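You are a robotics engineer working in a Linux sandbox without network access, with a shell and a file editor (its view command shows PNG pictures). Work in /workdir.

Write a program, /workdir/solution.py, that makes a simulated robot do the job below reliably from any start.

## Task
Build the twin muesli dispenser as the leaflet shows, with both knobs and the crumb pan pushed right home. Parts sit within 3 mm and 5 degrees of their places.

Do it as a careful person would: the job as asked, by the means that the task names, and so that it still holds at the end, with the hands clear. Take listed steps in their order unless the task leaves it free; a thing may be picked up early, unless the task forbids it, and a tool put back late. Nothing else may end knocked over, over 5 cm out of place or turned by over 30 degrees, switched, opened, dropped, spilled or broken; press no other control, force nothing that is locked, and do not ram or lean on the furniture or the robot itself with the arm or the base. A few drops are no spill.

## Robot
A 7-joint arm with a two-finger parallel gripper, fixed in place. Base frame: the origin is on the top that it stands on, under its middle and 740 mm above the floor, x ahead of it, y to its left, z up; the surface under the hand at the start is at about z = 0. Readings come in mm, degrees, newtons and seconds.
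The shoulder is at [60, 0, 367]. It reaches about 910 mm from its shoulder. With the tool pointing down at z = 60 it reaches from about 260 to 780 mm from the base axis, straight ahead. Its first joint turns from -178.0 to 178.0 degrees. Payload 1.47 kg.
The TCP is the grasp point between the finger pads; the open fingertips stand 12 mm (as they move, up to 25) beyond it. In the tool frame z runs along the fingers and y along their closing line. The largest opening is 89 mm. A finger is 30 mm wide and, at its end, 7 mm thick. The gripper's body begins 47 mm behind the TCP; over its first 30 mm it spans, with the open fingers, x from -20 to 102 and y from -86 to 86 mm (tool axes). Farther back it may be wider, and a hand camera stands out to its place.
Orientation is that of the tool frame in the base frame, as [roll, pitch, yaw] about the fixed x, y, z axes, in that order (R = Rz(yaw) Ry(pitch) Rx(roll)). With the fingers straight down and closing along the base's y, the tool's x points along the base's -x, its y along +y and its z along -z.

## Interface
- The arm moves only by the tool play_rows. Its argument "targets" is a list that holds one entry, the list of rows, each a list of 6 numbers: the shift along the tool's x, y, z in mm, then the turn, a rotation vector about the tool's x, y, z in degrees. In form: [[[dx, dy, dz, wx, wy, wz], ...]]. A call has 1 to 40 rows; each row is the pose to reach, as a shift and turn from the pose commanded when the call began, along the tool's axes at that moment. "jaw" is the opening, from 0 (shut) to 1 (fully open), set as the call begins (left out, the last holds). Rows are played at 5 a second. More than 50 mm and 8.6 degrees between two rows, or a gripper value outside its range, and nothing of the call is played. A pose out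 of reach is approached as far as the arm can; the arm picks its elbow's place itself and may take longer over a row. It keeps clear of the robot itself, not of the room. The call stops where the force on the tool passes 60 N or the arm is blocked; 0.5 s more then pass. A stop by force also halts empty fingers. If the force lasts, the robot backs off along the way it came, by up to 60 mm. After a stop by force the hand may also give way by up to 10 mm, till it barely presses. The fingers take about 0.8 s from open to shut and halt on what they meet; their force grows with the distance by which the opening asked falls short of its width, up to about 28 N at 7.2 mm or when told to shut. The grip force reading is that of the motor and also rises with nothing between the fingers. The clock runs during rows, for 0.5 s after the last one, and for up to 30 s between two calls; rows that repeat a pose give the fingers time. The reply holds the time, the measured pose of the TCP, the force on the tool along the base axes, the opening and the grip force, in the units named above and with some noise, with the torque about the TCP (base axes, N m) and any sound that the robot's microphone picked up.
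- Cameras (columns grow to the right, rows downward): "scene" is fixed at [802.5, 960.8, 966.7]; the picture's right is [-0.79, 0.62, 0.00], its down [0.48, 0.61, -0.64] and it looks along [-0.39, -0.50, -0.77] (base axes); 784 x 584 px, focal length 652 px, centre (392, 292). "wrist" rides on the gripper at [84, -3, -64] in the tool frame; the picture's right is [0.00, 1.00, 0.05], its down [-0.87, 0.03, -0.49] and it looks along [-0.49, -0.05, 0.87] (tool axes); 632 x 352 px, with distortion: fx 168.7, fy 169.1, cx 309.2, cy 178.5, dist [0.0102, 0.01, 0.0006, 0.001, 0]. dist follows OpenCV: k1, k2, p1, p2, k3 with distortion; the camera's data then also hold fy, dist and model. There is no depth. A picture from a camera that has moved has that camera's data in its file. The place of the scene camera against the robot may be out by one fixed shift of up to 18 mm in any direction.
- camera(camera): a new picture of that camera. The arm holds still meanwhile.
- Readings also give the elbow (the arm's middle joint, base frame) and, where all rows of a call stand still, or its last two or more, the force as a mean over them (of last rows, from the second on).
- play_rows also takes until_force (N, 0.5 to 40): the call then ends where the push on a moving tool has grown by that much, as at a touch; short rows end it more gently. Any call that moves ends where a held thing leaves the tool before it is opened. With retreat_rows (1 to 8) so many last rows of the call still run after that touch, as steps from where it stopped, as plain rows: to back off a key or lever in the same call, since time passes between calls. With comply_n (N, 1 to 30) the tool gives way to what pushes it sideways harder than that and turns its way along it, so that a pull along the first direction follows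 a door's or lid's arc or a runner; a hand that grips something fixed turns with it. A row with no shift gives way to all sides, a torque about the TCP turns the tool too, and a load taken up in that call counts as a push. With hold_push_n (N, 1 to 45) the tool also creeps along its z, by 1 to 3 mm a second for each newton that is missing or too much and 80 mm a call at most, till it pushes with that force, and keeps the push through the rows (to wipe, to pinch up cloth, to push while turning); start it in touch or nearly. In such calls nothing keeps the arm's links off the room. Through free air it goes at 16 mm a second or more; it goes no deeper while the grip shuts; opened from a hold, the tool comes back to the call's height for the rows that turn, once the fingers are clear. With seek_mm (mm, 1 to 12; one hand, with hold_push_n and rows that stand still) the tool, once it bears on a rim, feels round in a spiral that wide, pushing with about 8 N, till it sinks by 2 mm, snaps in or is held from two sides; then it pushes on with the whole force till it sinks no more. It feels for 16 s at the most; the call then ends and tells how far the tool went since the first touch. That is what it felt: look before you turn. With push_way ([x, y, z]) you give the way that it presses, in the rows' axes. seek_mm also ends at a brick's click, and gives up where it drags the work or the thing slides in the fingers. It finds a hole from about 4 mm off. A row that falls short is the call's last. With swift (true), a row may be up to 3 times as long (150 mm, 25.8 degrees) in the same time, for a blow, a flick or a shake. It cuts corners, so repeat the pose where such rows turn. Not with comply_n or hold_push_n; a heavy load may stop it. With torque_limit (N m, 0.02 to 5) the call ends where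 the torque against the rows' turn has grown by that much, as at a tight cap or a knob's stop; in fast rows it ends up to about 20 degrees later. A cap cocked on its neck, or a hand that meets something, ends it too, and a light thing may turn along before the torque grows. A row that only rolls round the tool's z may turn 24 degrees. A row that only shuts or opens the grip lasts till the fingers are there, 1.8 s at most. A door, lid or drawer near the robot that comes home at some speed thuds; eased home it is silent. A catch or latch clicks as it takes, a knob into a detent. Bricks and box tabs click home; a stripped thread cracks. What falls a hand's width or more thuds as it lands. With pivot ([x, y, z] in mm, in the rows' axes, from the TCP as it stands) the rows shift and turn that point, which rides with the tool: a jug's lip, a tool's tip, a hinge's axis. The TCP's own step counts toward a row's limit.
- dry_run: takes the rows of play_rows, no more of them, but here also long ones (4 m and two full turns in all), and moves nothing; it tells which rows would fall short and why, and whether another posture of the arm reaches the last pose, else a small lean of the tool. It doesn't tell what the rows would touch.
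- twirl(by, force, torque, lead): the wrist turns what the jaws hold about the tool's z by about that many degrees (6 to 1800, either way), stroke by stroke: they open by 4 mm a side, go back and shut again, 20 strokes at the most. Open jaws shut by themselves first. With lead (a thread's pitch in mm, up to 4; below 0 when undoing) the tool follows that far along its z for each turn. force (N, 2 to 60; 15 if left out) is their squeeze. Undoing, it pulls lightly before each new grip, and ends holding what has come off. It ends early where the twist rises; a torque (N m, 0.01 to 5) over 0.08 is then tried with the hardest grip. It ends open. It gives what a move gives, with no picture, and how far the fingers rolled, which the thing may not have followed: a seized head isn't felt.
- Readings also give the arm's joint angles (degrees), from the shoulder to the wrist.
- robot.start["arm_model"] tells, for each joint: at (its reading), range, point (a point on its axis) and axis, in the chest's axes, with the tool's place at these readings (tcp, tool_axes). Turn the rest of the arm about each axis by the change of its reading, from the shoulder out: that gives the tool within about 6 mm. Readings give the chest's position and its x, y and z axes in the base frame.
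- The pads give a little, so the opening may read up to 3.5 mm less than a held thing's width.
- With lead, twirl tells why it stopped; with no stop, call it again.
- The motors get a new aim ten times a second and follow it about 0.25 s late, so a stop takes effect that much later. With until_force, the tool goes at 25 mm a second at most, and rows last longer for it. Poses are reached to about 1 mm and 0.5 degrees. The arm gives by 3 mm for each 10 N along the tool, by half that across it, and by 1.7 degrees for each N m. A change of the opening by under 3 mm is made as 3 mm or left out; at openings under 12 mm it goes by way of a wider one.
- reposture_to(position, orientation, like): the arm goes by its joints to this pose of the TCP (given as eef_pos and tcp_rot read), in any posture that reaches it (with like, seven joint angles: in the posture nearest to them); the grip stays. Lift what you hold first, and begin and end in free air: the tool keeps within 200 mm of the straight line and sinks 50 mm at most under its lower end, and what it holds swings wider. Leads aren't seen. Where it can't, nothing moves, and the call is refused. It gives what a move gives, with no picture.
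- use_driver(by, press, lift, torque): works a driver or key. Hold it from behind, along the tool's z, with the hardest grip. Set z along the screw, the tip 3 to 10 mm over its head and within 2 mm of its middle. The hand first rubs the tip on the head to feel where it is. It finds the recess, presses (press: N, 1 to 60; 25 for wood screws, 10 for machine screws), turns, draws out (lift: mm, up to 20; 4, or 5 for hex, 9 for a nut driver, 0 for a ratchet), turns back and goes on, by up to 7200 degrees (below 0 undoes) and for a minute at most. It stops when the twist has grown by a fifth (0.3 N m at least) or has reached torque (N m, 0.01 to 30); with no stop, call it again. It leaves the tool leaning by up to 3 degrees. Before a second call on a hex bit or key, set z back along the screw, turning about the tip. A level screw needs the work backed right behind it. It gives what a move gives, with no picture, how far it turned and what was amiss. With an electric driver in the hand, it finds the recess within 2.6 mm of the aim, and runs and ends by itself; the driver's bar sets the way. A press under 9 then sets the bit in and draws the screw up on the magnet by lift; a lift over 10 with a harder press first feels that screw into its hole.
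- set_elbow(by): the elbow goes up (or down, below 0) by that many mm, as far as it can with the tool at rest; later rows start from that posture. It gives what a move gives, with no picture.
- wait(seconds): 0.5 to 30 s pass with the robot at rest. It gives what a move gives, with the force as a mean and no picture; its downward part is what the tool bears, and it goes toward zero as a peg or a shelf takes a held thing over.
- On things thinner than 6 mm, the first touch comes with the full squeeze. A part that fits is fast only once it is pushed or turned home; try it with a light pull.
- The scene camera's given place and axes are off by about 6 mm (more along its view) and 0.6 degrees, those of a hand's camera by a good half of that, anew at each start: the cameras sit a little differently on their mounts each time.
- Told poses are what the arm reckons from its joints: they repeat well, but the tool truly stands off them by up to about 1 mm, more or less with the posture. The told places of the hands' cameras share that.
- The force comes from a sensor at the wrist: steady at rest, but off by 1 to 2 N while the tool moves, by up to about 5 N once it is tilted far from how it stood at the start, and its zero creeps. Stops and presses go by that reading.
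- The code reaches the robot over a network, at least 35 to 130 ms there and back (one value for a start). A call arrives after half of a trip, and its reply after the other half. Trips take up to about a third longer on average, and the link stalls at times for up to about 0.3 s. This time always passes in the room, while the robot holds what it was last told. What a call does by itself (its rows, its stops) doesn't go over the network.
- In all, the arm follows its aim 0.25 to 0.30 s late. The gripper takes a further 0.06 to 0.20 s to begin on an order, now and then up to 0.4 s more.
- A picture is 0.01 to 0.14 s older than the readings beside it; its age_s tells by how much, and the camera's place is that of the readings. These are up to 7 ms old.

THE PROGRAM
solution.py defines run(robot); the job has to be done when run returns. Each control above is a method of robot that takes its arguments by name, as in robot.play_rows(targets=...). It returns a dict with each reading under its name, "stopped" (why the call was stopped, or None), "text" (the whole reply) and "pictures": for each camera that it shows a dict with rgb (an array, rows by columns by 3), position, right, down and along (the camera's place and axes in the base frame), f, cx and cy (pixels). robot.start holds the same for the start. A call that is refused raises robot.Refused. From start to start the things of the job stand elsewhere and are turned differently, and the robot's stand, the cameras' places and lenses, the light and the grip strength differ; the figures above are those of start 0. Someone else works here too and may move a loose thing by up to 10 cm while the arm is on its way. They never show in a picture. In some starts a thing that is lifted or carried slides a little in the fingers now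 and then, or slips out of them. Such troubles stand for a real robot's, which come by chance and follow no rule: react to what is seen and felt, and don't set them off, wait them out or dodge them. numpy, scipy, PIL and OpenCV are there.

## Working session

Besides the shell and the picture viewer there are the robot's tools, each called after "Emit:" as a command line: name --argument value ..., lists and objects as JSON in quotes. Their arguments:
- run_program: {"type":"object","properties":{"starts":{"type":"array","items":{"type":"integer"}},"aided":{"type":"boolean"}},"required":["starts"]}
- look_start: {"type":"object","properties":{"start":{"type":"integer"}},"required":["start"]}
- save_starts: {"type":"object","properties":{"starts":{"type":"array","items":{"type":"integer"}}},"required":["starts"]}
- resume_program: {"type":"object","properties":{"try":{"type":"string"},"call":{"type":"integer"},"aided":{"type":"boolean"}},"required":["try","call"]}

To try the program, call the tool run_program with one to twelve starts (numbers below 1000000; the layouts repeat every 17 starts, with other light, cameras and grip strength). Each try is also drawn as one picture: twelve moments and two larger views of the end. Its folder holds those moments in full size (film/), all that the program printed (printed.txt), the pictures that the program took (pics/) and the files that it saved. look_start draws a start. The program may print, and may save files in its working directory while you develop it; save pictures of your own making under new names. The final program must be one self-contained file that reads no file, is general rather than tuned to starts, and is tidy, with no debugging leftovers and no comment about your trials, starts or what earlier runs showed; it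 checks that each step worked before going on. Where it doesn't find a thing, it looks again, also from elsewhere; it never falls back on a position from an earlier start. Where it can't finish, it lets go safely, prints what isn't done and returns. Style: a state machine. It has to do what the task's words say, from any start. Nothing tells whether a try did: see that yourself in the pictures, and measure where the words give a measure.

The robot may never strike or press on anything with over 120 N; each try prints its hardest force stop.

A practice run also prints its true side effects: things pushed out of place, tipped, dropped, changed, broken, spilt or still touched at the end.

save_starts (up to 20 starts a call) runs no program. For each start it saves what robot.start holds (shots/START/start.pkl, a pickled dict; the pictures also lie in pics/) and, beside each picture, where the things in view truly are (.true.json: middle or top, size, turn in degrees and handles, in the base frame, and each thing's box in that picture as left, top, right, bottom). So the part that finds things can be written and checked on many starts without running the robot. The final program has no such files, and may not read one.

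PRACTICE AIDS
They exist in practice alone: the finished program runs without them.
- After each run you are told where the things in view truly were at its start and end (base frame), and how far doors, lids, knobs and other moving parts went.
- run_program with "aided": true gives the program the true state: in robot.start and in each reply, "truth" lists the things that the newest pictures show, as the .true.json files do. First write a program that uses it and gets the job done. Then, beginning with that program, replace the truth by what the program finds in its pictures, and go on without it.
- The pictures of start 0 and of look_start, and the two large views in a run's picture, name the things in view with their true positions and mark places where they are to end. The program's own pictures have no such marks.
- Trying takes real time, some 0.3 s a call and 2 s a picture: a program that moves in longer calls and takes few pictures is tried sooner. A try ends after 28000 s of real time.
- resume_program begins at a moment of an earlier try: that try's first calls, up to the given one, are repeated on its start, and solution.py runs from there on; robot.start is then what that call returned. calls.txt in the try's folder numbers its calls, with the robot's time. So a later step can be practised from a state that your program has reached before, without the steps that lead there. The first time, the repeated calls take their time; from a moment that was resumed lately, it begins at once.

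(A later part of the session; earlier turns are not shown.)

```bash
cd /workdir; cat src/25_robot.py src/40_arm.py
```

```text
# --------------------------------------------------------------------------
# The robot's own shape and kinematics
# --------------------------------------------------------------------------

WIDEST = 88.8


def fingertip(gap):
    """How far the fingertips stand beyond the TCP at this opening."""
    return np.sqrt(55**2 - (gap / 2 - 8.95) ** 2) - 30.04


def finger_solids(gap):
    tip, half, solids = fingertip(gap), gap / 2, []
    for side in (-1, 1):
        for half_x, start, end, inner, outer in ((16, 41, 0, 0.9, 6.9), (8, 48, 8, 6.9, 13.9)):
            plate = loft(*[oblong(half_x, (start - end) / 2, side * (half + y), 4) for y in (inner, outer)])
            solids.append(plate[:, [0, 2, 1]] + (0, 0, tip - (start + end) / 2))
    return solids


@functools.lru_cache(maxsize=None)
def hand_body(gap, lens=None):
    """The gripper, with room to spare except on the fingers; with `lens`, its fittings too."""
    tip, half, solids = fingertip(gap), gap / 2, finger_solids(gap)
    out, back = np.interp(gap, (0, 44, 89), (54, 75, 88)), np.interp(gap, (0, 44, 89), (-41, -52, -72))
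    links = [(13, -76), (half + 3, tip - 42), (half + 17, tip - 39), (half + 35, tip - 57),
             (out, back + 7), (out, back - 12), (44, -100)]
    solids += [np.array([(x, side * y, z) for y, z in links for x in (-16.5, 16.5)]) for side in (-1, 1)]
    solids += [loft(oblong(28, 42, -46), oblong(39, 54, -95), oblong(39, 54, -155)),
               loft(circle(44, -155, 8), oblong(20, 56, -160), oblong(20, 56, -185), circle(46, -290, 8))]
    if lens:
        solids += [box(-62, -28, -19, 19, -130, -77), box(-12, 31, -18, 18, -42, 8) + lens,
                   loft(box(-5, 15, -10, 10, -42, -20) + lens, box(30, 42, -10, 10, -135, -110))]
    return Body(solids)


@functools.lru_cache(maxsize=None)
def hand_skin(gap, lens):
    return hand_body(gap, lens).skin(18)


def rod(a, b, radius):
    ball = unit(np.array([p for p in itertools.product((-1.0, 0, 1), repeat=3) if any(p)])) * radius
    return loft(ball + a, ball + b)


PEDESTAL = Thing("pedestal", SAME, body=Body(
    [box(-140, 147, -134, 213, 65, 101), loft(circle(46, 100, 8), circle(46, 900, 8)) + (-100, 170, 0)]))


class Chain:
    """The arm's kinematics.  Its methods take any number of postures at once."""

    def __init__(self, start):
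        model, chest = start["arm_model"], placed(start["chest position"], start["chest axes"])
        self.zero, self.tool = np.array(model["at"]), chest @ placed(model["tcp"], model["tool_axes"])
        self.low, self.high = np.transpose(model["range"]) + [[5], [-5]]
        self.points = carry(chest, model["point"])
        self.axes = unit(np.array(model["axis"]) @ chest[:3, :3].T)
        self.crossers = np.array([np.cross(np.eye(3), axis) for axis in self.axes])
        self.shoulder = self.points[0]

    def place(self, joints):
        """The tool's pose, and a point on each joint's axis with that axis."""
        angles = np.radians(joints - self.zero)[..., None, None]
        links = np.tile(np.eye(4), joints.shape + (1, 1))
        links[..., :3, :3] += (np.sin(angles) * self.crossers
                               + (1 - np.cos(angles)) * (self.crossers @ self.crossers))
        links[..., :3, 3] = self.points - (links[..., :3, :3] @ self.points[..., None])[..., 0]
        for k in range(1, 7):
            links[..., k, :, :] = links[..., k - 1, :, :] @ links[..., k, :, :]
        points = (links[..., :3, :3] @ self.points[..., None])[..., 0] + links[..., :3, 3]
        return links[..., 6, :, :] @ self.tool, points, (links[..., :3, :3] @ self.axes[..., None])[..., 0]

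    def solve(self, pose, joints, rounds=25):
        """The postures next to `joints` that reach the pose, and which of them do."""
        for _ in range(rounds):
            tool, points, axes = self.place(joints)
            twist = Rotation.from_matrix(pose[:3, :3] @ tool[..., :3, :3].swapaxes(-1, -2)).as_rotvec()
            error = np.concatenate([(pose[:3, 3] - tool[..., :3, 3]) / 300, twist], -1)
            reached = length(error) < 2e-3
            if reached.all():
                break
            slopes = np.concatenate([np.cross(axes, tool[..., None, :3, 3] - points) / 300, axes], -1)
            step = slopes @ np.linalg.solve(slopes.swapaxes(-1, -2) @ slopes + 1e-3 * np.eye(6),
                                            error[..., None])
            step = np.degrees(step[..., 0])
            joints = joints + step / np.maximum(1, np.abs(step).max(-1, keepdims=True) / 25)
            joints[..., 6] = wrap(joints[..., 6])
            joints[..., :6] = np.clip(joints[..., :6], self.low[:6], self.high[:6])
        return joints, reached & (joints[..., 6] > self.low[6]) & (joints[..., 6] < self.high[6])

    def postures(self, pose):
        """The postures that reach a pose, the easiest first."""
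        wrist = carry(pose, (0, 0, -247)) - self.shoulder
        if length(wrist) > 725:
            return []
        bearing = self.bearing(carry(pose, (0, 0, -120)))
        roll = wrap(bearing + 90 - np.degrees(np.arctan2(-pose[1, 1], -pose[0, 1])))
        seeds = [(bearing + swivel, 25, -swivel, 135, flip, bend, wrap(roll - flip)) for swivel in (0, -50, 50)
                 for flip, bend in ((0, 40), (-90, 10), (90, 10), (-160, -15), (160, -15))]
        joints, reached = self.solve(pose, np.array(seeds, float))
        return sorted(joints[reached], key=self.strain)

    def follow(self, poses, joints):
        """The postures along a path, as far as the arm can follow it smoothly."""
        postures = []
        for pose in poses:
            after, reached = self.solve(pose, joints, 8)
            if not reached or np.abs(after - joints).max() > 20:
                break
            joints = after
            postures.append(joints)
        return postures

    def strain(self, joints):
        """How awkward a posture is: twisted, or close to the end of a joint."""
        room = np.minimum(joints - self.low, self.high - joints) - (0, 0, 0, 25 * (joints[3] < 90), 0, 0, 0)
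        return (np.abs(joints) @ (0, 0, 0.12, 0, 0.06, 0, 0.01) + 15 * (abs(joints[4]) > 100)
                + 0.7 * np.maximum(0, 15 - room).sum())

    def bearing(self, point):
        return np.degrees(np.arctan2(*(point - self.shoulder)[1::-1]))

    def around(self, bearing, radius, height):
        """A level frame at this place, its x pointing away from the shoulder."""
        return shift(*self.shoulder[:2]) @ turn(z=bearing) @ shift(radius, 0, height)

    def limbs(self, joints):
        """The upper arm, the elbow, the forearm and the wrist, each as (one end, the other, radius)."""
        tool, points, axes = self.place(joints)
        shoulder, _, upper, elbow, wrist = np.moveaxis(points, -2, 0)[:5]
        forearm = wrist - 330 * axes[..., 4, :]
        return [(shoulder, upper, 60), (elbow, forearm, 70), (forearm, wrist, 62),
                (wrist, tool[..., :3, 3] - 247 * tool[..., :3, 2], 62)]
# --------------------------------------------------------------------------
# Moving the arm
# --------------------------------------------------------------------------

class Stuck(Exception):
    """A move that cannot be made, or was cut short."""


def pose_of(reply):
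    pose = shift(*reply["eef_pos"])
    pose[:3, :3] = Rotation.from_euler("xyz", reply["tcp_rot"], degrees=True).as_matrix()
    return pose


class Arm:
    """The robot's controls.  `pose` is where the tool is, `aim` where it was told to be."""

    def __init__(self, robot):
        self.robot = robot
        self.take(robot.start, pose_of(robot.start))
        self.chain = Chain(robot.start)
        lens = carry(inverse(self.pose), robot.start["pictures"]["wrist"]["position"])
        self.lens = tuple(lens.round())
        self.mounts = {"wrist": np.eye(4), "scene": np.eye(4)}

    def take(self, reply, aim):
        """Keeps a call's readings, and raises Stuck if it did not get to its aim."""
        self.pose, self.joints = pose_of(reply), np.array(reply["joint angles"], float)
        self.gap, self.force = reply["finger_gap"], np.array(reply["force"], float)
        self.aim = aim
        if reply["stopped"] or max(apart(aim, self.pose)) > 8:
            self.aim = self.pose
            raise Stuck(reply["stopped"] or "the arm fell short")

    def rows(self, poses):
        steps = [inverse(self.aim) @ pose for pose in poses]
        return [[step[:3, 3].tolist() + turn_vector(step).tolist() for step in steps]]

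    def trace(self, poses, **options):
        """Goes through the poses, one a row."""
        poses = poses + poses[-1:]
        for first in range(0, len(poses), 40):
            batch = poses[first:first + 40]
            self.take(self.robot.play_rows(targets=self.rows(batch), **options), batch[-1])

    def move(self, target, step=30.0, **options):
        """Goes straight to the target, `step` mm a row."""
        self.trace(between(self.aim, target, step), **options)

    def move_by(self, offset, step=30.0, **options):
        self.move(shift(*offset) @ self.aim, step, **options)

    def settle(self, target):
        """Goes the last bit to the target, making up for the play in the joints."""
        for _ in range(3):
            if max(apart(target, self.pose)) > 0.35:
                self.move(target @ inverse(self.pose) @ self.aim, 6)

    def swing(self, joints, pose=None):
        """Goes by the joints to a posture, in legs that are short enough to be foreseen."""
        pose = self.chain.place(joints)[0] if pose is None else pose
        stops, last = [(joints, pose)], self.joints
        while stops:
            joints, pose = stops[-1]
            stride = np.abs((joints - last) / (55, 55, 55, 55, 60, 60, 130)).max()
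            if stride < 1:
                angles = Rotation.from_matrix(pose[:3, :3]).as_euler("xyz", degrees=True)
                try:
                    self.take(self.robot.reposture_to(position=pose[:3, 3].tolist(),
                                                      orientation=angles.tolist(), like=joints.tolist()), pose)
                    last = stops.pop()[0]
                    continue
                except self.robot.Refused:
                    if stride < 0.15:
                        self.move(pose)
                        last = stops.pop()[0]
                        continue
            halfway = (joints + last) / 2
            stops.append((halfway, self.chain.place(halfway)[0]))

    def seek(self, way):
        """Presses lightly along `way` and feels round until the held part sinks in."""
        reply = self.robot.play_rows(targets=self.rows([self.aim] * 3), hold_push_n=5, seek_mm=4,
                                     push_way=(way @ self.aim[:3, :3]).tolist())
        self.take({**reply, "stopped": None}, pose_of(reply))

    def open_to(self, gap):
        """Sets the opening and waits for the fingers."""
        self.trace([self.aim] * 5, jaw=float(np.clip(gap / WIDEST, 0, 1)))

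    def look(self, camera):
        """A new picture, with the parts of the robot that may be in its way."""
        parts = [Thing("hand", self.pose, body=hand_body(round(self.gap))), PEDESTAL]
        limbs = [rod(self.chain.shoulder * (1, 1, 0.4), self.chain.shoulder, 65)]
        if camera == "scene":
            parts[0].body = hand_body(round(self.gap), self.lens)
            limbs += [rod(*limb) for limb in self.chain.limbs(self.joints)]
        parts.append(Thing("arm", SAME, body=Body(limbs)))
        return View(self.robot.camera(camera=camera)["pictures"][camera], camera, self.mounts, parts)
```

```bash
cd /workdir; cat src/50_plan.py
```

```text
# --------------------------------------------------------------------------
# Planning grasps and paths
# --------------------------------------------------------------------------

UP = np.array([0.0, 0.0, 1.0])
OVER_ALL = 180  # above this height, the hand passes over any loose thing
HIGH = 340  # and from this one it looks over the table
STAND_OFF = 55  # from here the hand takes its last look at a part

# How the hand comes to a part and leaves it.  `back` leads the empty hand away,
# `legs` the loaded one; `empty` and `loaded` are the (pose, joints) at their free ends.
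Visit = namedtuple("Visit", "cost contact opening back legs empty loaded")
Plan = namedtuple("Plan", "cost part goal grip take hold pick put")


def cost_of(plan):
    return plan.cost if plan else 1000.0


def lean(pose):
    """The tool's angle from straight down."""
    return np.degrees(np.arccos(np.clip(-pose[2, 2], -1, 1)))


def hand_room(body, poses, points):
    """The least distance, up to 10 mm, between the points and the hand at these poses."""
    room = 10.0
    for pose in poses:
        local = carry(inverse(pose), points)
        local = local[((local > body.corners.min(0) - room) & (local < body.corners.max(0) + room)).all(1)]
        near = sum(((local > solid.min(0) - room) & (local < solid.max(0) + room)).all(1)
                   for solid in body.solids)
        room = body.distance(local[near > 0]).min(initial=room)
        if room < 0:
            break
    return room


def to_segment(points, a, b):
    share = np.clip(np.sum((points - a) * (b - a), -1) / length(b - a) ** 2, 0, 1)
    return length(points - a - share[..., None] * (b - a))


class Planner:
    """Plans among a fixed set of obstacles."""

    PEDESTAL_SKIN = PEDESTAL.body.skin(10)

    def __init__(self, arm, things, table):
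        self.chain, self.lens, self.things, self.table = arm.chain, arm.lens, things, table
        self.points = np.vstack([self.PEDESTAL_SKIN] + [thing.world(thing.shape.skin) for thing in things])
        self.tree = cKDTree(self.points, balanced_tree=False)

    def hand_room(self, poses, gap):
        body = hand_body(round(gap), self.lens)
        lowest = min(carry(pose, body.corners)[:, 2].min() for pose in poses)
        near = self.points[length(self.points - poses[0][:3, 3]) < 380]
        return min(lowest - self.table + 1.5, hand_room(body, poses, near))

    def room(self, points, limit):
        """The least distance, up to the limit, from the points to any obstacle."""
        points = points.reshape(-1, 3)
        return min(limit, self.tree.query(points, distance_upper_bound=limit)[0].min(),
                   points[:, 2].min() - self.table)

    def arm_room(self, joints, riders):
        """The room around the limbs in these postures, and between them and what rides on the tool."""
        limbs, shoulder = self.chain.limbs(joints), self.chain.shoulder
        rooms = [self.room(np.linspace(a, b, 7), radius + 40) - radius for a, b, radius in limbs]
        riders = self.riding(joints, thinned(riders, 200))
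        rooms.append(to_segment(riders, shoulder * (1, 1, 0), shoulder).min() - 55)
        rooms.append(to_segment(riders, shoulder, limbs[0][1][:, None]).min() - 45)
        return min(rooms)

    def riding(self, joints, points):
        tools = self.chain.place(joints)[0]
        return points @ tools[:, :3, :3].swapaxes(1, 2) + tools[:, None, :3, 3]

    def route(self, start, end, gap, load):
        """Postures that lead safely from one to the other; `load` are points that ride on the tool."""
        riders = np.vstack([hand_skin(round(gap), self.lens), load])

        def room(joints):
            points = self.riding(joints, riders)
            return min(self.room(points, 40), self.arm_room(joints, riders),
                       30 + points[..., 2].min() - lowest)

        lowest = min(self.table + OVER_ALL, self.riding(np.array([start, end]), riders)[..., 2].min() - 10)
        at_ends = room(np.array([start, end]))
        best, enough = (min(4, at_ends - 3), None), min(28, at_ends - 3)
        for stops in self.detours(start, end):
            stops = [start, *stops, end]
            least = min(room(np.linspace(a, b, int(np.abs(b - a) @ (4, 4, 2, 3, 1, 2, 1) / 11) + 2))
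                        for a, b in zip(stops, stops[1:]))
            if least > best[0]:
                best = least, stops[1:]
                if least >= enough:
                    break
        return best[1]

    def detours(self, start, end):
        """Ever higher stops between two postures."""
        yield []
        for height in (260, 340, 420, 500, 580):
            stops = []
            for joints in (start, end):
                pose = self.chain.place(joints)[0]
                radius = np.clip(length((pose[:3, 3] - self.chain.shoulder)[:2]), 320, 600)
                pose[:3, 3] = self.chain.around(self.chain.bearing(pose[:3, 3]), radius,
                                                max(height, pose[2, 3]))[:3, 3]
                raised, reached = self.chain.solve(pose, joints)
                if reached:
                    stops.append(raised)
                    yield [raised]
            yield stops
        for arch in ((-5, 0, 115, 0, 70), (-5, 0, 95, 0, 90), (5, 0, 65, 0, 110)):
            stops = [np.array([joints[0], *arch, joints[6]]) for joints in (start, end)]
            yield from ([stops[0]], [stops[1]], stops)

    def posture(self, contact, paths, gap):
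        """The best posture at `contact` that can follow all the paths: its cost, and where each ends."""
        best, riders = (np.inf, None), hand_skin(round(gap), self.lens)
        for joints in self.chain.postures(contact):
            cost, ends, passed = self.chain.strain(joints), [], [joints]
            for path, least in paths:
                postures = self.chain.follow(path, joints) if cost < best[0] else []
                if len(postures) < least:
                    break
                cost += 3 * (len(path) - len(postures))
                ends.append((path[len(postures) - 1], postures[-1]))
                passed += postures
            else:
                room = self.arm_room(np.array(passed), riders)
                cost += 0.06 * max(0, 30 - room) ** 2
                if room > 5 and cost < best[0]:
                    best = cost, ends
        return best

    def viewpoint(self, pose):
        """The same for the open hand at one pose."""
        return self.posture(pose, [([pose], 1)], WIDEST)

    @staticmethod
    def way_out(contact, legs, rise):
        """Poses that lead from a contact along some legs and then up, and how many of them are a must."""
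        path = [contact]
        for leg in legs:
            path += between(path[-1], shift(*leg) @ path[-1], 14)
        return path[1:] + between(path[-1], shift(z=rise) @ path[-1], 28), len(path)

    def lift(self, part):
        """The legs along which a part comes clear: straight up, or else out from under something."""
        skin = part.world(thinned(part.shape.skin, 300))
        near = [thing for thing in [PEDESTAL, *self.things]
                if length((thing.middle - part.middle)[:2]) < thing.body.radius + part.body.radius + 100]
        options = [np.array([30 * UP])] + [np.array([rise * UP, turn(z=heading(part.pose) + angle)[:3, 0] * reach])
                                           for reach in (25, 60, 120) for rise in (12, 0.5) for angle in range(0, 360, 45)]
        for legs in options:
            points = np.vstack([skin + pose[:3, 3] for pose in self.way_out(SAME, [*legs, 150 * UP], 1)[0]])
            if all(thing.body.distance(thing.local(points)).min() > -2.5 for thing in near):
                return legs
        return options[0]

    def visit(self, part, grasp, width, legs):
        """How to take or leave the part where it is.  With it, the hand moves along the legs."""
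        contact = part.pose @ grasp
        if not self.chain.postures(contact):
            return None
        loaded = self.way_out(contact, legs, max(45, OVER_ALL + self.table - part.foot - legs[:, 2].sum()))
        room = self.hand_room([contact] + loaded[0], width)
        if room < 1.5:
            return None
        options, skin = [], part.world(part.shape.skin)
        for (spare, cost), back in itertools.product(((20, 0), (13, 3), (7, 10), (30, 5)), (-contact[:3, 2], UP)):
            opening, back = min(width + spare, WIDEST), back * STAND_OFF
            empty = self.way_out(contact, [back], max(30, OVER_ALL + 20 + self.table - contact[2, 3] - back[2]))
            poses = [contact] + empty[0]
            if hand_room(hand_body(round(opening), self.lens), poses[:5], skin) > 2.5:
                least = min(room, self.hand_room(poses, opening))
                if least > 1.5:
                    options.append((cost + max(0, 7 - least) ** 2, opening, back, empty))
                if least >= min(room, 7):
                    break
        for cost, opening, back, empty in sorted(options, key=lambda option: option[0]):
            strain, ends = self.posture(contact, (empty, loaded), opening)
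            if ends:
                return Visit(cost + strain, contact, opening, back, legs, *ends)
        return None

    @staticmethod
    def grasps(part, skews):
        """Each way to grip the part as it lies: (cost, grip, tool pose to take it, to hold it).

        The poses are in the part's frame.  They differ where the pads come at it
        askew, so that it turns square to them as it is lifted.
        """
        found = {}
        for grip, twin, angle, flip, skew in itertools.product(
                part.shape.grips, part.shape.twins, range(-180, 180, 15), (SAME, HALF_TURN), skews):
            frame = part.at(twin).frame(grip.frame) @ turn(y=angle) @ shift(x=12 * grip.shallow * np.sign(angle)) @ flip
            if lean(part.pose @ frame) < 65 and not (grip.shallow and skew):
                grip = grip._replace(width=grip.width * part.size)
                for rank, bite in enumerate(grip.bites):
                    depth = shift(z=bite * part.size - fingertip(grip.width))
                    take = frame @ turn(x=skew) @ depth
                    found[tuple(take.round(2).flat)] = grip.cost + 8 * rank + 2 * abs(skew), grip, take, frame @ depth
        return found.values()

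    def transfer(self, part, goals, legs, shunned, skews=(0,)):
        """The best plan that takes the part to one of the goals, avoiding the shunned tool poses."""
        def unease(pose):
            repeats = sum(max(apart(pose, other)) < 5 for other in shunned)
            return (lean(pose) / 11) ** 2 + 15 * max(0, -pose[2, 0]) + 40 * repeats

        def visit(pose, grasp, width, way):
            key = tuple((pose @ grasp).round(2).flat)
            if key not in visits:
                visits[key] = self.visit(part.at(pose), grasp, width, way)
            return visits[key]

        options, visits, best, lift = [], {}, None, self.lift(part)
        for cost, grip, take, hold in self.grasps(part, skews):
            cost += unease(part.pose @ take)
            for goal in goals:
                if lean(goal @ hold) < 80:
                    blind = 30 * max(0, -(goal @ hold)[:2, 0] @ unit(legs[0])[:2])
                    options.append((cost + unease(goal @ hold) + blind, goal, grip, take, hold))
        for cost, goal, grip, take, hold in sorted(options, key=lambda option: option[0]):
            if cost + 3 >= cost_of(best):
                break
            pick = visit(part.pose, take, grip.width, lift)
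            put = cost + cost_of(pick) < cost_of(best) and visit(goal, hold, grip.width, legs)
            if cost + cost_of(pick) + cost_of(put) < cost_of(best):
                best = Plan(cost + pick.cost + put.cost, part, goal, grip, take, hold, pick, put)
        return best

    def push(self, point, stroke):
        """How the shut fingertips can come to a point and push it on by a level stroke."""
        way, options = unit(stroke), []
        for side, tilt, roll in itertools.product((0, -20, 20, -40, 40), (10, 20, 30, 45, 60), (0, 90, 180, 270)):
            tool = turn(z=np.degrees(np.arctan2(way[1], way[0])) + side) @ turn(y=-tilt) @ DOWN @ turn(z=roll)
            corners = carry(tool, np.vstack(finger_solids(0)))
            foremost = corners[corners @ way > (corners @ way).max() - 0.1].mean(0)
            if foremost @ tool[:3, 2] > fingertip(0) - 5:
                options.append((abs(side) + tilt / 2, shift(*point - foremost) @ tool))
        best = None
        for cost, contact in sorted(options, key=lambda option: option[0]):
            ahead = between(contact, shift(*stroke) @ contact, 14)
            empty = self.way_out(contact, [-15 * way], max(60, OVER_ALL + 20 + self.table - contact[2, 3]))
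            room = self.hand_room(ahead + [contact] + empty[0], 0) if cost < cost_of(best) else 0
            if room > 3:
                strain, ends = self.posture(contact, (empty, (ahead, len(ahead))), 0)
                cost += strain + max(0, 9 - room) ** 2
                if cost < cost_of(best):
                    best = Visit(cost, contact, 0, -15 * way, [stroke], *ends)
        return best

    def lookouts(self, subject, count, joints):
        """(Pose, joints) for close looks at a thing from different sides."""
        options, chosen, point = [], [], subject.middle
        others = [thing for thing in self.things if thing is not subject and not thing.shape.clear]
        for side, distance, roll in itertools.product(range(0, 360, 30), (170, 250, 320), (0, 90, -90, 180)):
            sight = shift(*point) @ turn(z=side) @ turn(y=33) @ shift(z=distance) @ DOWN
            pose = sight @ turn(z=roll) @ turn(y=18) @ shift(*np.negative(self.lens))
            hand = carry(pose, hand_skin(round(WIDEST), self.lens))
            if (hand[:, 2].min() > self.table + OVER_ALL and self.room(hand, 40) > 35
                    and not any(thing.hides(point[None] + 25 * UP, sight[:3, 3]) for thing in others)):
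                cost, ends = self.viewpoint(pose)
                if ends:
                    options.append((cost + distance / 4, side, ends[0]))
        while options and len(chosen) < count:
            _, side, end = min(options, key=lambda option: (
                option[0] + np.abs(option[2][1] - joints).max() / 15
                + sum(max(0, 100 - abs(wrap(option[1] - other))) for other, _ in chosen)))
            chosen.append((side, end))
            joints = end[1]
        return [end for _, end in chosen]


class Strategy:
    """Decides which part is moved next, and where to."""

    EASY, HARD = 68, 160  # costs of plans

    def __init__(self, arm, world):
        self.arm, self.world = arm, world
        self.shunned = []  # tool poses at which something went wrong
        self.cleared = []  # poses of parts that will stay within reach

    def planner(self, without=None, things=None):
        things = [thing for thing in things or self.world.things if thing is not without]
        return Planner(self.arm, things, self.world.table)

    def fitting(self, part, step, planner):
        return planner.transfer(part, self.world.goals(step), self.world.legs(step), self.shunned)

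    def at_its_turn(self, part, step):
        """A planner for the time when all else up to this kind of part is fitted."""
        last = max(k for k, other in enumerate(STEPS) if other.part == part.name)
        fitted = [Thing(other.part, self.world.seat(other), part.size)
                  for other in STEPS[:last + 1] if other is not step]
        gone = {thing.name for thing in fitted} - {part.name}
        return self.planner(part, fitted + [thing for thing in self.world.things if thing.name not in gone])

    def parking(self, part, step, limit):
        """A plan that sets the part down where its step will cost less than the limit."""
        now, later, best = self.planner(part), self.at_its_turn(part, step), None
        spots = self.world.free_spots(part)
        room = np.minimum(cKDTree(now.points[:, :2]).query(spots[:, :2])[0] - part.body.radius, 90)
        worth = room - np.abs(length((spots - self.arm.chain.shoulder)[:, :2]) - 430) / 4
        worth[room < 10] = -np.inf
        for _ in range(4):
            if cost_of(best) < 500 or worth.max(initial=-np.inf) == -np.inf:
                break
            spot = spots[worth.argmax()]
            worth[length(spots - spot) < 90] = -np.inf
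            for rest in part.shape.rests:
                parked = [part.at(shift(*spot) @ pose) for pose in resting_turns(part, rest, 45)]
                goals = [thing.pose @ twin for thing in parked
                         if cost_of(self.fitting(thing, step, later)) < limit for twin in part.shape.twins]
                best = now.transfer(part, goals, self.world.legs(None), self.shunned, (0, -15, 15))
                if best:
                    break
        return best

    def next_move(self, steps):
        """The next plan with its step; without one if it only moves a part to a better place."""
        for step in steps if "crumb pan" in self.world.seated else []:
            for part in self.world.loose(step.part) if step.part in ("hopper", "lid") else []:
                if step.part != steps[0].part and not any(max(apart(part.pose, pose)) < 12 for pose in self.cleared):
                    self.cleared.append(part.pose)
                    if cost_of(self.fitting(part, step, self.at_its_turn(part, step))) > self.EASY:
                        plan = self.parking(part, step, self.EASY)
                        if plan:
                            return plan, None

        due, parts = [step for step in steps if step.part == steps[0].part], self.world.loose(steps[0].part)
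        if not parts:
            return None, None
        plans = [[self.fitting(part, step, planner) for step in due]
                 for part, planner in zip(parts, map(self.planner, parts))]
        pairings = [[(plans[k][j], due[j]) for k, j in zip(order, range(len(due)))]
                    for order in itertools.permutations(range(len(parts)))]
        pairing = min(pairings, key=lambda pairs: sum(cost_of(plan) for plan, _ in pairs))
        plan, step = min(pairing, key=lambda pair: cost_of(pair[0]))
        if plan:
            return plan, step

        # Nothing fits as it lies: move such a part, or else a neighbour that is in the way.
        movable = [(part, step) for step in steps for part in self.world.loose(step.part)
                   if any(length(part.middle - other.middle) < 200 for other in parts)]
        plans = (self.parking(part, step, limit) for part, step in dict(movable).items()
                 for limit in (self.EASY, self.HARD))
        return next(filter(None, plans), None), None
```

```bash
cd /workdir; cat src/60_job.py; cat x_log.py
```

```text
# --------------------------------------------------------------------------
# The job
# --------------------------------------------------------------------------

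State = enum.Enum("State", "SURVEY SEARCH CHOOSE APPROACH GRASP CARRY INSERT RELEASE PUSH CHECK RECOVER FINISH DONE")

TOUCH = 2.2  # newtons that tell of a touch
DRAG = 1.2  # a level push of so many newtons may already slide the stand
GIVE = 0.15  # mm by which the arm gives sideways to each newton
PECKS = (0, 1), (0, -1), (1, 0), (-1, 0), (1, 1), (-1, -1), (1, -1), (-1, 1), (0, 0)  # where a seat is tried
PATIENCE = 7  # troubles with one step before the job is given up


class Job:
    """The state machine.  Each state is a method that returns the next state."""

    def __init__(self, robot):
        self.arm = Arm(robot)
        self.world = World(self.arm.mounts)
        self.strategy = Strategy(self.arm, self.world)
        self.plan = self.part = None
        self.step = None  # None while a part is only moved to a better place
        self.hold = None  # the tool's pose on the part, while it is held
        self.felt = {}  # by step: how far short of the expected place its part came to a stop
        self.views = []  # the pictures since anything was last moved
        self.way_back = []  # poses that lead back to free air, the nearest last
        self.troubles = Counter()  # by the number of parts that were seated
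        self.fumbles = self.sweeps = 0  # troubles with the present grip; sweeps of the table

    def run(self):
        state = State.SURVEY
        while state is not State.DONE:
            try:
                state = getattr(self, state.name.lower())()
            except (Stuck, self.arm.robot.Refused) as trouble:
                print(f"{state.name}: {trouble}")
                self.troubles[len(self.world.seated)] += 1
                hopeless = max(self.troubles.values()) > PATIENCE + 3
                state = State.FINISH if hopeless else State.RECOVER

    # ---- what the states share

    @property
    def steps_left(self):
        return [step for step in STEPS if step.label not in self.world.seated]

    @property
    def goal(self):
        goals = self.world.goals(self.step) if self.step else [self.plan.goal]
        return min(goals, key=lambda goal: apart(goal, self.plan.goal)[1])

    @property
    def legs(self):
        return self.world.legs(self.step) if self.step else self.plan.put.legs

    @property
    def gripping(self):
        """Whether the opening fits the part, which may at first lie askew between the pads."""
        width, skew = self.plan.grip.width, apart(self.plan.take, self.plan.hold)[1]
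        return max(1.2, width - 5) < self.arm.gap < width + 3.5 + 0.7 * skew

    def look(self, *cameras):
        """New pictures, which also tell anew how a held part sits in the hand."""
        if self.hold is None:
            return [self.arm.look(camera) for camera in cameras]
        if not self.gripping:
            raise Stuck(f"the {self.part.name} has slipped")
        self.part.pose = self.arm.pose @ inverse(self.hold)
        views = [self.arm.look(camera) for camera in cameras]
        self.world.follow_held(self.part, views)
        self.hold = inverse(self.part.pose) @ self.arm.pose
        return views

    def look_down(self, spot, facing, height=HIGH):
        """A picture from above a spot, or from as near to that as the arm gets."""
        chain, planner = self.arm.chain, self.strategy.planner()
        bearing, radius = chain.bearing(spot), np.clip(length((spot - chain.shoulder)[:2]), 290, 660)
        for nearer, side in itertools.product((0, 60 if radius > 450 else -60), (0, -15, 15)):
            cost, ends = planner.viewpoint(chain.around(bearing, radius - nearer, height)
                                           @ turn(z=facing + side - bearing) @ DOWN)
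            if cost < 50 and self.route(ends[0][1]):
                self.travel(*ends[0])
                return self.look("wrist")
        return []

    def look_closely(self, thing):
        """Pictures of a thing from two sides."""
        views = []
        for pose, joints in self.strategy.planner().lookouts(thing, 2, self.arm.joints):
            if self.route(joints):
                self.travel(pose, joints)
                views += self.look("wrist")
        return views + self.look("scene")

    def sweep(self):
        """Pictures of the whole table from both cameras, from other places each time."""
        world, views = self.world, []
        stagger = (0, 70, -70)[self.sweeps % 3]
        height = max(HIGH, *(thing.world(thing.body.corners)[:, 2].max() + 80 for thing in world.built))
        self.sweeps += 1
        self.arm.open_to(WIDEST)
        for facing, spots in ((90, [(-380, -20), (-200, -20), (0, -20), (200, -20)]),
                              (-90, [(100, 130), (400, -60), (200, -130), (-20, -130), (-230, -130), (-430, -80)])):
            for x, y in spots:
                spot = world.stand.world((x + stagger, y - abs(stagger) / 2, 0))
                views += self.look_down(spot, heading(world.stand.pose) + facing, height)
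                views += self.look("scene") if abs(x) >= 400 else []
        return views

    def route(self, joints):
        """The stops on the way to a posture, round everything that is known."""
        arm, held, load = self.arm, None, np.zeros((0, 3))
        if self.hold is not None:
            held = self.part
            load = held.at(inverse(self.hold)).world(thinned(held.shape.skin, 300))
        return self.strategy.planner(held).route(arm.joints, joints, arm.gap, load)

    def travel(self, pose, joints):
        """Goes to a pose in free air."""
        route = self.route(joints)
        if not route:
            raise Stuck("there is no clear way")
        self.way_back = []
        for stop in route[:-1]:
            self.arm.swing(stop)
        self.arm.swing(joints, pose)

    def creep(self, end, way, free, past):
        """Feels along `way` to `past` mm beyond the place `end`, giving way sideways.

        `free` is the force reading without any touch.  Returns how far short of
        `end` the tool was stopped, or None if nothing stopped it.
        """
        arm, rubs, drags = self.arm, 0, 0
        guided = (end - arm.pose[:3, 3]) @ way - 20
        while True:
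            push, short = arm.force - free, (end - arm.pose[:3, 3]) @ way
            against, sideways = -push @ way, push - way * (push @ way)
            sideways *= GIVE * (length(sideways) > 0.8)
            rubs = rubs + 1 if against > TOUCH else 0
            drags = drags + 1 if against > DRAG and abs(way[2]) < 0.5 else 0
            entering = sideways.any() and short > 3
            if rubs > (2 if entering else 0) or drags > (5 if entering else 2):
                return short
            if short < -past:
                return None
            stride = 0 if rubs else 1 if against > 1 else np.clip(short - 1.5, 1.2, 8 if short < guided else 2.2)
            arm.move_by(sideways + stride * way)

    def sits(self, part, step, views):
        """Whether the pictures show the part right in its seat."""
        score = self.world.follow_seated(part, step, views)
        distance, angle = misfit(part, self.world.seat(step))
        part.score = score
        return score > World.FAINT and distance < 3.5 and angle < 5

    # ---- the states

    def survey(self):
        """Finds the stand, and from it how the hand's camera really sits."""
        arm, world, chain = self.arm, self.world, self.arm.chain
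        arm.move_by(max(0, HIGH + 20 - arm.pose[2, 3]) * UP, jaw=1.0)
        scene = arm.look("scene")
        centre = scene.eye - scene.told[:3, 2] * scene.eye[2] / scene.told[2, 2]
        radius, views = length((centre - chain.shoulder)[:2]) + 20, []
        for side in (-15, 10, 40, -45, 70, -75):
            spot = chain.around(chain.bearing(centre) + side, radius, 0)
            views += self.look_down(spot[:3, 3], heading(spot))
            if len(views) > 1 and world.find_stand(views, spot[:3, 3]):
                break
        else:
            return State.FINISH
        spot = world.stand.world((-30, -40, 0))
        for side in (-110, 0, 110):
            views += self.look_down(spot, chain.bearing(spot) + side, world.table + 240)
        self.views = views + self.sweep()
        world.calibrate_wrist([view for view in self.views if view.camera == "wrist"])
        return State.SEARCH

    def search(self):
        """Finds whatever is missing, with a closer look where the pictures leave a doubt."""
        world = self.world
        views, self.views = self.views or self.sweep(), []
        found = world.find_missing(views)
        world.footprints += [thing.world(thing.body.corners) for thing in found if thing.score > World.SURE]
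        for thing in found:
            if thing.score < World.SURE:
                closer = self.look_closely(thing)
                world.confirm(thing, closer)
                views += closer[:-1]
        world.find_missing(views)
        missing = [name for name in world.missing() if SHAPES[name].grips]
        if missing and self.troubles[len(world.seated)] < 3:
            raise Stuck(f"not found: {', '.join(missing)}")
        return State.CHOOSE

    def choose(self):
        """Picks the next part, its grip and its way."""
        if not self.steps_left:
            return State.FINISH
        self.plan, self.step = self.strategy.next_move(self.steps_left)
        if not self.plan:
            return State.FINISH
        self.part, self.fumbles = self.plan.part, 0
        return State.APPROACH

    def approach(self):
        """Brings the open fingers around the part, looking at it again on the way."""
        arm, world, part, pick = self.arm, self.world, self.part, self.plan.pick

        def contact(views):
            if world.follow(part, views) < World.FAINT and len(views) > 1:
                world.lose(part)
                raise Stuck(f"the {part.name} is gone")
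            pose = part.pose @ self.plan.take
            if max(apart(pose, pick.contact)) > 6:
                raise Stuck(f"the {part.name} is not where it was")
            return pose

        self.strategy.shunned.append(pick.contact)
        self.travel(*pick.empty)
        arm.open_to(pick.opening)
        views = self.look("wrist", "scene")
        if world.follow_others(part, views):
            raise Stuck("something has been moved")
        contact(views)
        self.way_back = [pick.empty[0]]
        arm.move(shift(*pick.back) @ pick.contact)
        close = shift(*0.7 * pick.back) @ contact(self.look("wrist"))
        self.way_back.append(arm.aim)
        arm.move(close, 10)
        arm.settle(close)
        arm.move_by(-0.7 * pick.back, 4, until_force=5)
        contact(self.look("wrist"))
        return State.GRASP

    def grasp(self):
        """Shuts the fingers and lifts the part clear."""
        arm, plan = self.arm, self.plan
        if plan.grip.shallow:  # feel for the ground first
            arm.open_to(plan.grip.width + 5)
            free = arm.force
            self.creep(arm.pose[:3, 3], -UP, free, 4)
            arm.move_by((0.5 + 2 * GIVE * (arm.force - free)[2]) * UP)
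        arm.open_to(0)
        if not self.gripping:
            arm.open_to(plan.pick.opening)
            raise Stuck(f"the fingers did not close on the {self.part.name}")
        # The pads centre and square the part, but leave it as it is in their own plane.
        off = inverse(self.part.pose @ plan.take) @ arm.pose
        self.hold = plan.hold @ shift(*off[:3, 3] * (1, 0, 1)) @ turn(y=turn_vector(off)[1])
        self.part.views, self.part.askew, self.way_back = [], False, [plan.pick.loaded[0]]
        for leg in plan.pick.legs:
            arm.move_by(leg, 6)
        arm.move(plan.pick.loaded[0], 20)
        return State.CARRY

    def carry(self):
        """Takes the part to just outside its seat."""
        arm, put, world = self.arm, self.plan.put, self.world
        self.travel(*put.loaded)
        views = self.look("wrist", "scene")
        if self.step:
            world.follow_stand(views)
        if max(apart(self.goal @ self.hold, put.contact)) > 9:
            raise Stuck("the stand or the part has shifted")
        self.way_back = [put.loaded[0]]
        for offset in np.cumsum(self.legs, 0)[::-1]:
            arm.move(shift(*offset) @ self.goal @ self.hold, 15)
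            self.way_back.append(arm.aim)
        views = [views[0], self.look("wrist", "scene")[0]]
        if self.step:
            world.follow_stand(views)
            if self.step.into in world.seated:
                refit(world.seated[self.step.into], views, world.things, (0.6, 0.6, 0, 0, 0, 0.6), (4, 3, 2, 1.5))
        return State.INSERT

    def insert(self):
        """Feels the part into its seat.  Where it meets the rim, tries a little to each side."""
        arm, step, leg, target = self.arm, self.step, self.legs[0], self.goal @ self.hold
        way, level = -unit(leg), abs(leg[2]) < 0.1
        if level:
            target = shift(z=np.clip(self.felt.get(step.into, 0), -2, 2)) @ target
        arm.settle(shift(*leg + 3 * way) @ target)
        free, across = arm.force, self.world.stand.pose[:3, 0]
        slack = np.clip(0.23 * length(leg), 5, 8) if step else 10
        socket, past = step and not level and not step.short, 5 if level else 9
        for attempt, (x, y) in enumerate(PECKS):
            short = self.creep(target[:3, 3], way, free, past)
            if socket and attempt % 4 == 0 and short is not None and short > 0.65 * slack and self.gripping:
                arm.seek(way)
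                short = self.creep(target[:3, 3], way, free, past)
            if not self.gripping or (short is None and not level):
                break
            if short is None or short < slack:
                if step and short is not None:
                    self.felt[step.label] = short
                arm.move_by(-0.5 * way)
                if step and step.part.endswith("tag"):
                    self.prop(free)
                return State.RELEASE
            arm.move_by(-4 * way)
            arm.settle(shift(*1.5 * (x * across + y * np.cross(way, across)) - (short + 3) * way) @ target)
        raise Stuck(f"the {self.part.name} does not go in")

    def prop(self, free):
        """Leans a tag a little on the back of its slot.  That centres its foot, so it cannot tip far."""
        arm, (across, back, _) = self.arm, self.world.stand.pose[:3, :3].T
        pivot = (arm.aim @ inverse(self.hold))[:3, 3] + 6 * UP
        arm.move(shift(*pivot + 0.4 * UP) @ turn(*-2.3 * across) @ shift(*-pivot) @ arm.aim)
        for _ in range(12):
            if (free - arm.force) @ back < 0.8:
                arm.move_by(0.2 * back)

    def release(self):
        """Opens the fingers and draws them away."""
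        arm, put, step = self.arm, self.plan.put, self.step
        self.part.pose, self.hold = arm.pose @ inverse(self.hold), None
        arm.open_to(put.opening)
        self.way_back = [put.empty[0]]
        arm.move_by(put.back, 10)
        self.views = self.look("wrist")
        arm.move(put.empty[0])
        if step and step.part in PUSH_POINTS and (step.short or self.felt.get(step.label, 0) > 1.5):
            return State.PUSH
        return State.CHECK

    def push(self):
        """Pushes the pan or a knob home with the shut fingertips."""
        arm, part, world = self.arm, self.part, self.world
        world.follow_stand(self.views)
        way = world.stand.pose[:3, 1]
        home = part.at(world.seat(self.step)).world(PUSH_POINTS[part.name])
        stroke = max(1, (home - part.world(PUSH_POINTS[part.name])) @ way) * way
        push = self.strategy.planner(part).push(home - stroke, stroke)
        if not push:
            return State.CHECK
        arm.open_to(0)
        self.travel(*push.empty)
        self.way_back = [push.empty[0]]
        arm.move(shift(*push.back) @ push.contact, 15)
        self.way_back.append(arm.aim)
        self.creep(push.contact[:3, 3] + stroke, way, arm.force, 5)
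        arm.move(self.way_back.pop(), 10)
        self.views = self.look("wrist")
        arm.move(push.empty[0])
        return State.CHECK

    def check(self):
        """Makes sure that the part sits right; if it does not, it counts as loose again."""
        world, part, step = self.world, self.part, self.step
        self.views += self.look("wrist", "scene")
        if not step:
            part.pose = self.plan.goal
            world.follow(part, self.views)
            self.troubles[len(world.seated)] += 0.5
            return State.RECOVER
        world.follow_stand(self.views)
        if self.sits(part, step, self.views) or self.sits(part, step, self.views + self.look_closely(part)):
            part.pose, part.views, world.seated[step.label] = world.seat(step), [], part
            return State.CHOOSE
        return self.mend()

    def mend(self):
        """The state that sees to a part that does not sit right."""
        world, part = self.world, self.part
        print(f"the {self.step.label} does not sit right")
        self.troubles[len(world.seated)] += 1
        off = (part.middle - part.at(world.seat(self.step)).middle) @ world.stand.pose[:3, :3]
        if part.name in PUSH_POINTS and length(off[::2]) < 4 and self.troubles[len(world.seated)] < 4:
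            return State.PUSH
        part.askew = True
        if part.score < World.FAINT:
            world.lose(part)
        return State.RECOVER

    def recover(self):
        """Backs out into free air, and decides how to go on."""
        arm, world = self.arm, self.world
        weary = self.troubles[len(world.seated)] > PATIENCE
        self.views = []
        if self.hold is not None:
            arm.open_to(0)
            if not self.gripping:
                if self.way_back and self.step and apart(arm.pose, self.plan.put.contact)[0] < 60:
                    return State.RELEASE
                self.hold = None
                world.lose(self.part)
        while self.way_back:
            arm.move(self.way_back.pop(), 10)
        if self.hold is not None:
            return self.carry_on(weary)
        if weary:
            return State.FINISH
        if not world.scene_known:
            return State.SURVEY
        return State.SEARCH if any(SHAPES[name].grips for name in world.missing()) else State.CHOOSE

    def carry_on(self, weary):
        """Plans anew where the held part goes: to its seat, or else back to where it was."""
        plan, planner = self.plan, self.strategy.planner(self.part)
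        self.fumbles += 1
        put = planner.visit(self.part.at(self.goal), self.hold, plan.grip.width, self.legs)
        if not put or weary or self.fumbles > 2:
            plan, self.step = plan._replace(goal=plan.pick.contact @ inverse(plan.take)), None
            put = planner.visit(self.part.at(plan.goal), self.hold, plan.grip.width, plan.pick.legs) or plan.pick
        self.plan = plan._replace(put=put)
        return State.CARRY

    def finish(self):
        """Sets down what is still held, takes the hand clear, and tells how far the job got."""
        arm = self.arm
        if self.hold is not None:
            with contextlib.suppress(Stuck):
                arm.move_by((self.world.table - arm.pose[2, 3]) * UP, 5, until_force=4)
            with contextlib.suppress(Stuck):
                arm.open_to(self.plan.pick.opening)
                arm.move_by(-STAND_OFF * arm.pose[:3, 2], 10)
        with contextlib.suppress(Stuck):
            arm.move_by(60 * UP, 5, until_force=8)
        if self.steps_left:
            print("Not fitted:", ", ".join(step.label for step in self.steps_left))
        else:
            print("The dispenser is built.")
        return State.DONE


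def run(robot):
    Job(robot).run()
# ---- DEV logging
import pickle,re,time
np.set_printoptions(precision=1,suppress=True,linewidth=200)
_print=print; _log=open('log.txt','w',buffering=1)
def print(*a):
    _print(*a,file=_log)
    if str(a[0])[:1] not in '# ': _print(*a)
LOG=dict(shots=[]); J=[None,'']
NAMES={'crumb pan':'pan','paddle wheel':'wheel','portion knob':'knob','hopper lid':'lid','dispenser stand':'stand','parts rest':'rest','hopper holder':'holder'}
def six(T): return np.r_[T[:3,3],turn_vector(T)]
class Spy:
    def __init__(s,r): s.r=r; s.start=r.start; s.Refused=r.Refused; s.n=0
    def __getattr__(s,k):
        def f(**a):
            j=J[0]
            try: o=getattr(s.r,k)(**a); s.n+=1
            except s.Refused as e: print("    refused",k,e,j.arm.joints.round(),np.round(a.get("like",0))); raise
            if k=='camera':
                w=j.world; arm=j.arm
                LOG['shots'].append(dict(n=s.n,cam=a['camera'],state=J[1],pose=arm.pose,joints=arm.joints,gap=arm.gap,truth=o.get('truth'),hold=j.hold,step=j.step and j.step.label,
                    part=w.things.index(j.part) if j.part in w.things else None,things=[(t.name,t.pose,t.size) for t in w.things],mounts=dict(arm.mounts),seated={k:w.things.index(t) for k,t in w.seated.items()}))
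            else:
                extra={x:o[x] for x in o if x not in ('stopped','text','clock','eef_pos','tcp_rot','force','wrist_torque','finger_gap','grip_force','joint angles','elbow','truth','pictures','chest position','chest axes') and 'mean' not in x and 'joints allow' not in x and 'stopped in' not in x and 'played' not in x}
                if o['stopped'] or extra: print(f'    #{s.n} {k}',(o['stopped'] or '')[:70],extra or '','F',o.get('force'))
            return o
        return f
NOTE=[]
def true_thing(t,size):
    n=NAMES.get(t['name'],t['name'])
    if n not in SHAPES: return None
    R=turn(z=t['yaw'])
    if n=='leaflet': size=t['size'][0]/443
    if n=='hopper' and t['tilt']>45:
        h=t['foot_top_z'][1]-t['foot_top_z'][0]; R=R@(turn(x=-90) if h<98*size else turn(y=90))
    if n=='holder' and t['tilt']>100: R=R@DOWN
    return Thing(n,shift(*t['centre'])@R@shift(*-SHAPES[n].body.middle*size),size)
def judge(w):
    T=[t for x in LOG['shots'][-40 if J[1]=='search' else -2:] for t in x['truth'] or [] if 'centre' in t]; o=[]
    for t in w.things:
        d=min([length(t.middle-x['centre']) for x in T if NAMES.get(x['name'],x['name'])==t.name]+[999])
        if d>4 and t.name not in('leaflet','holder') or t.score<.5 and t.shape.grips and J[1]=='search': o.append(f"{t.name}:{d:.0f}mm|{t.score*100:.0f}")
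    return ' '.join(o)+f' missing {w.missing()}'
def f1(v): return ','.join(f'{x:.1f}'.replace('-0.0','0').replace('0.0','0') if abs(x)<9.9 else f'{x:.0f}' for x in v)
def spy_state(name):
    f=getattr(Job,name)
    def g(s):
        J[:]=s,name; t=time.process_time(); a=s.arm; x=''; r=None
        try: r=f(s); return r
        finally:
            if name=='choose' and s.plan and r==State.APPROACH: x=f"== {s.step.label if s.step else 'park '+s.part.name} cost {s.plan.cost:.0f} w{s.plan.grip.width:.0f} lean {lean(s.plan.pick.contact):.0f},{lean(s.plan.put.contact):.0f}"
            if name=='search' or name=='approach' and not r: x=judge(s.world)
            if name=='grasp': x=f"gap {a.gap}"
            if name=='insert' and s.hold is not None: x=f"off {f1(((a.pose@inverse(s.hold))-s.goal)[:3,3]@s.world.stand.pose[:3,:3])}"
            print(f"#{a.robot.n} {name}>{r and r.name[:4]} {x} "+' '.join(NOTE)+(f" cpu{time.process_time()-t:.0f}" if time.process_time()-t>6 else '')); NOTE.clear()
            if name in('check','recover','survey','search'): LOG['start']=a.robot.start; pickle.dump(LOG,open('log.pkl','wb'))
    setattr(Job,name,g)
def spy_fit(name):
    f=getattr(World,name)
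    def g(s,*a,**k):
        t=s.stand if 'stand' in name else a[0]; p=s.seat(a[1]) if 'seat' in name else t.pose; m=t.at(p).middle; r=f(s,*a,**k)
        R=J[0].arm.pose[:3,:3] if 'held' in name else s.stand.pose[:3,:3]
        if 'held' in name: t=t.at(s.seen)
        q=min((t.pose@w for w in t.shape.twins),key=lambda q:apart(p,q)[1])
        d=np.r_[(t.middle-m)@R,turn_vector(q@inverse(p))@R]
        NOTE.append(f"{name[7:] or t.name[:4]}[{f1(d[[0,2,4]] if 'held' in name else d if 'seat' in name else d[[0,1,5]])}|{float(r)*100:.0f}]"); return r
    setattr(World,name,g)
for _s in ('follow','follow_held','follow_stand','follow_seated'): spy_fit(_s)
_creep=Job.creep
def creep(s,end,way,free,*x,**kw):
    a=s.arm; take=a.take; tr=[]; R=s.world.stand.pose[:3,:3]
    def t(*k): take(*k); tr.append(np.r_[(a.pose[:3,3]-end)@R,(a.force-free)@R])
    a.take=t; r='?'
    try: r=_creep(s,end,way,free,*x,**kw); return r
    finally:
        del a.take; LOG.setdefault('creeps',[]).append((a.robot.n,s.step and s.step.label,np.array(tr)))
        if tr: NOTE.append(f"creep({f1([r]) if isinstance(r,float) else r} Fmax {f1(abs(np.array(tr))[:,3:].max(0))})")
Job.creep=creep
for _s in State:
    if hasattr(Job,_s.name.lower()): spy_state(_s.name.lower())
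def final(j):
    import resource
    T=j.arm.robot.r.camera(camera='scene').get('truth') or []; w=j.world; o=[]
    T=T+[t for x in LOG['shots'][-6:] for t in x['truth'] or []]
    st=[t for t in T if 'stand' in t['name']]
    if st:
        S=shift(*st[0]['centre']-w.stand.middle)@w.stand.pose
        for s in STEPS:
            m=Thing(s.part,w.stand.at(S).frame(s.seat),w.stand.size).middle
            c=[t for t in T if NAMES.get(t['name'],t['name'])==s.part]
            if not c: o.append(s.label+' unseen'); continue
            t=min(c,key=lambda t:length(m-t['centre'])); d=(t['centre']-m)@S[:3,:3]; a=(t['yaw']-st[0]['yaw']+90)%180-90; tl=(t['tilt']+45)%90-45
            if length(d)>2.2 or abs(a)>2 or abs(tl)>2: o.append(f"{s.label}[{f1(d)};{a:.0f},{tl:.0f}]")
    print('END',*o,'mem',resource.getrusage(resource.RUSAGE_SELF).ru_maxrss//1000)
_seek=Arm.seek
def seek(s,way):
    p=s.pose; _seek(s,way); NOTE.append(f"SEEK({f1((s.pose-p)[:3,3])})")
Arm.seek=seek
def run(robot):
    try: Job(Spy(robot)).run()
    finally:
        try: final(J[0])
        except Exception as e: print('judge failed',repr(e))
        LOG['start']=robot.start; pickle.dump(LOG,open('log.pkl','wb'))
```

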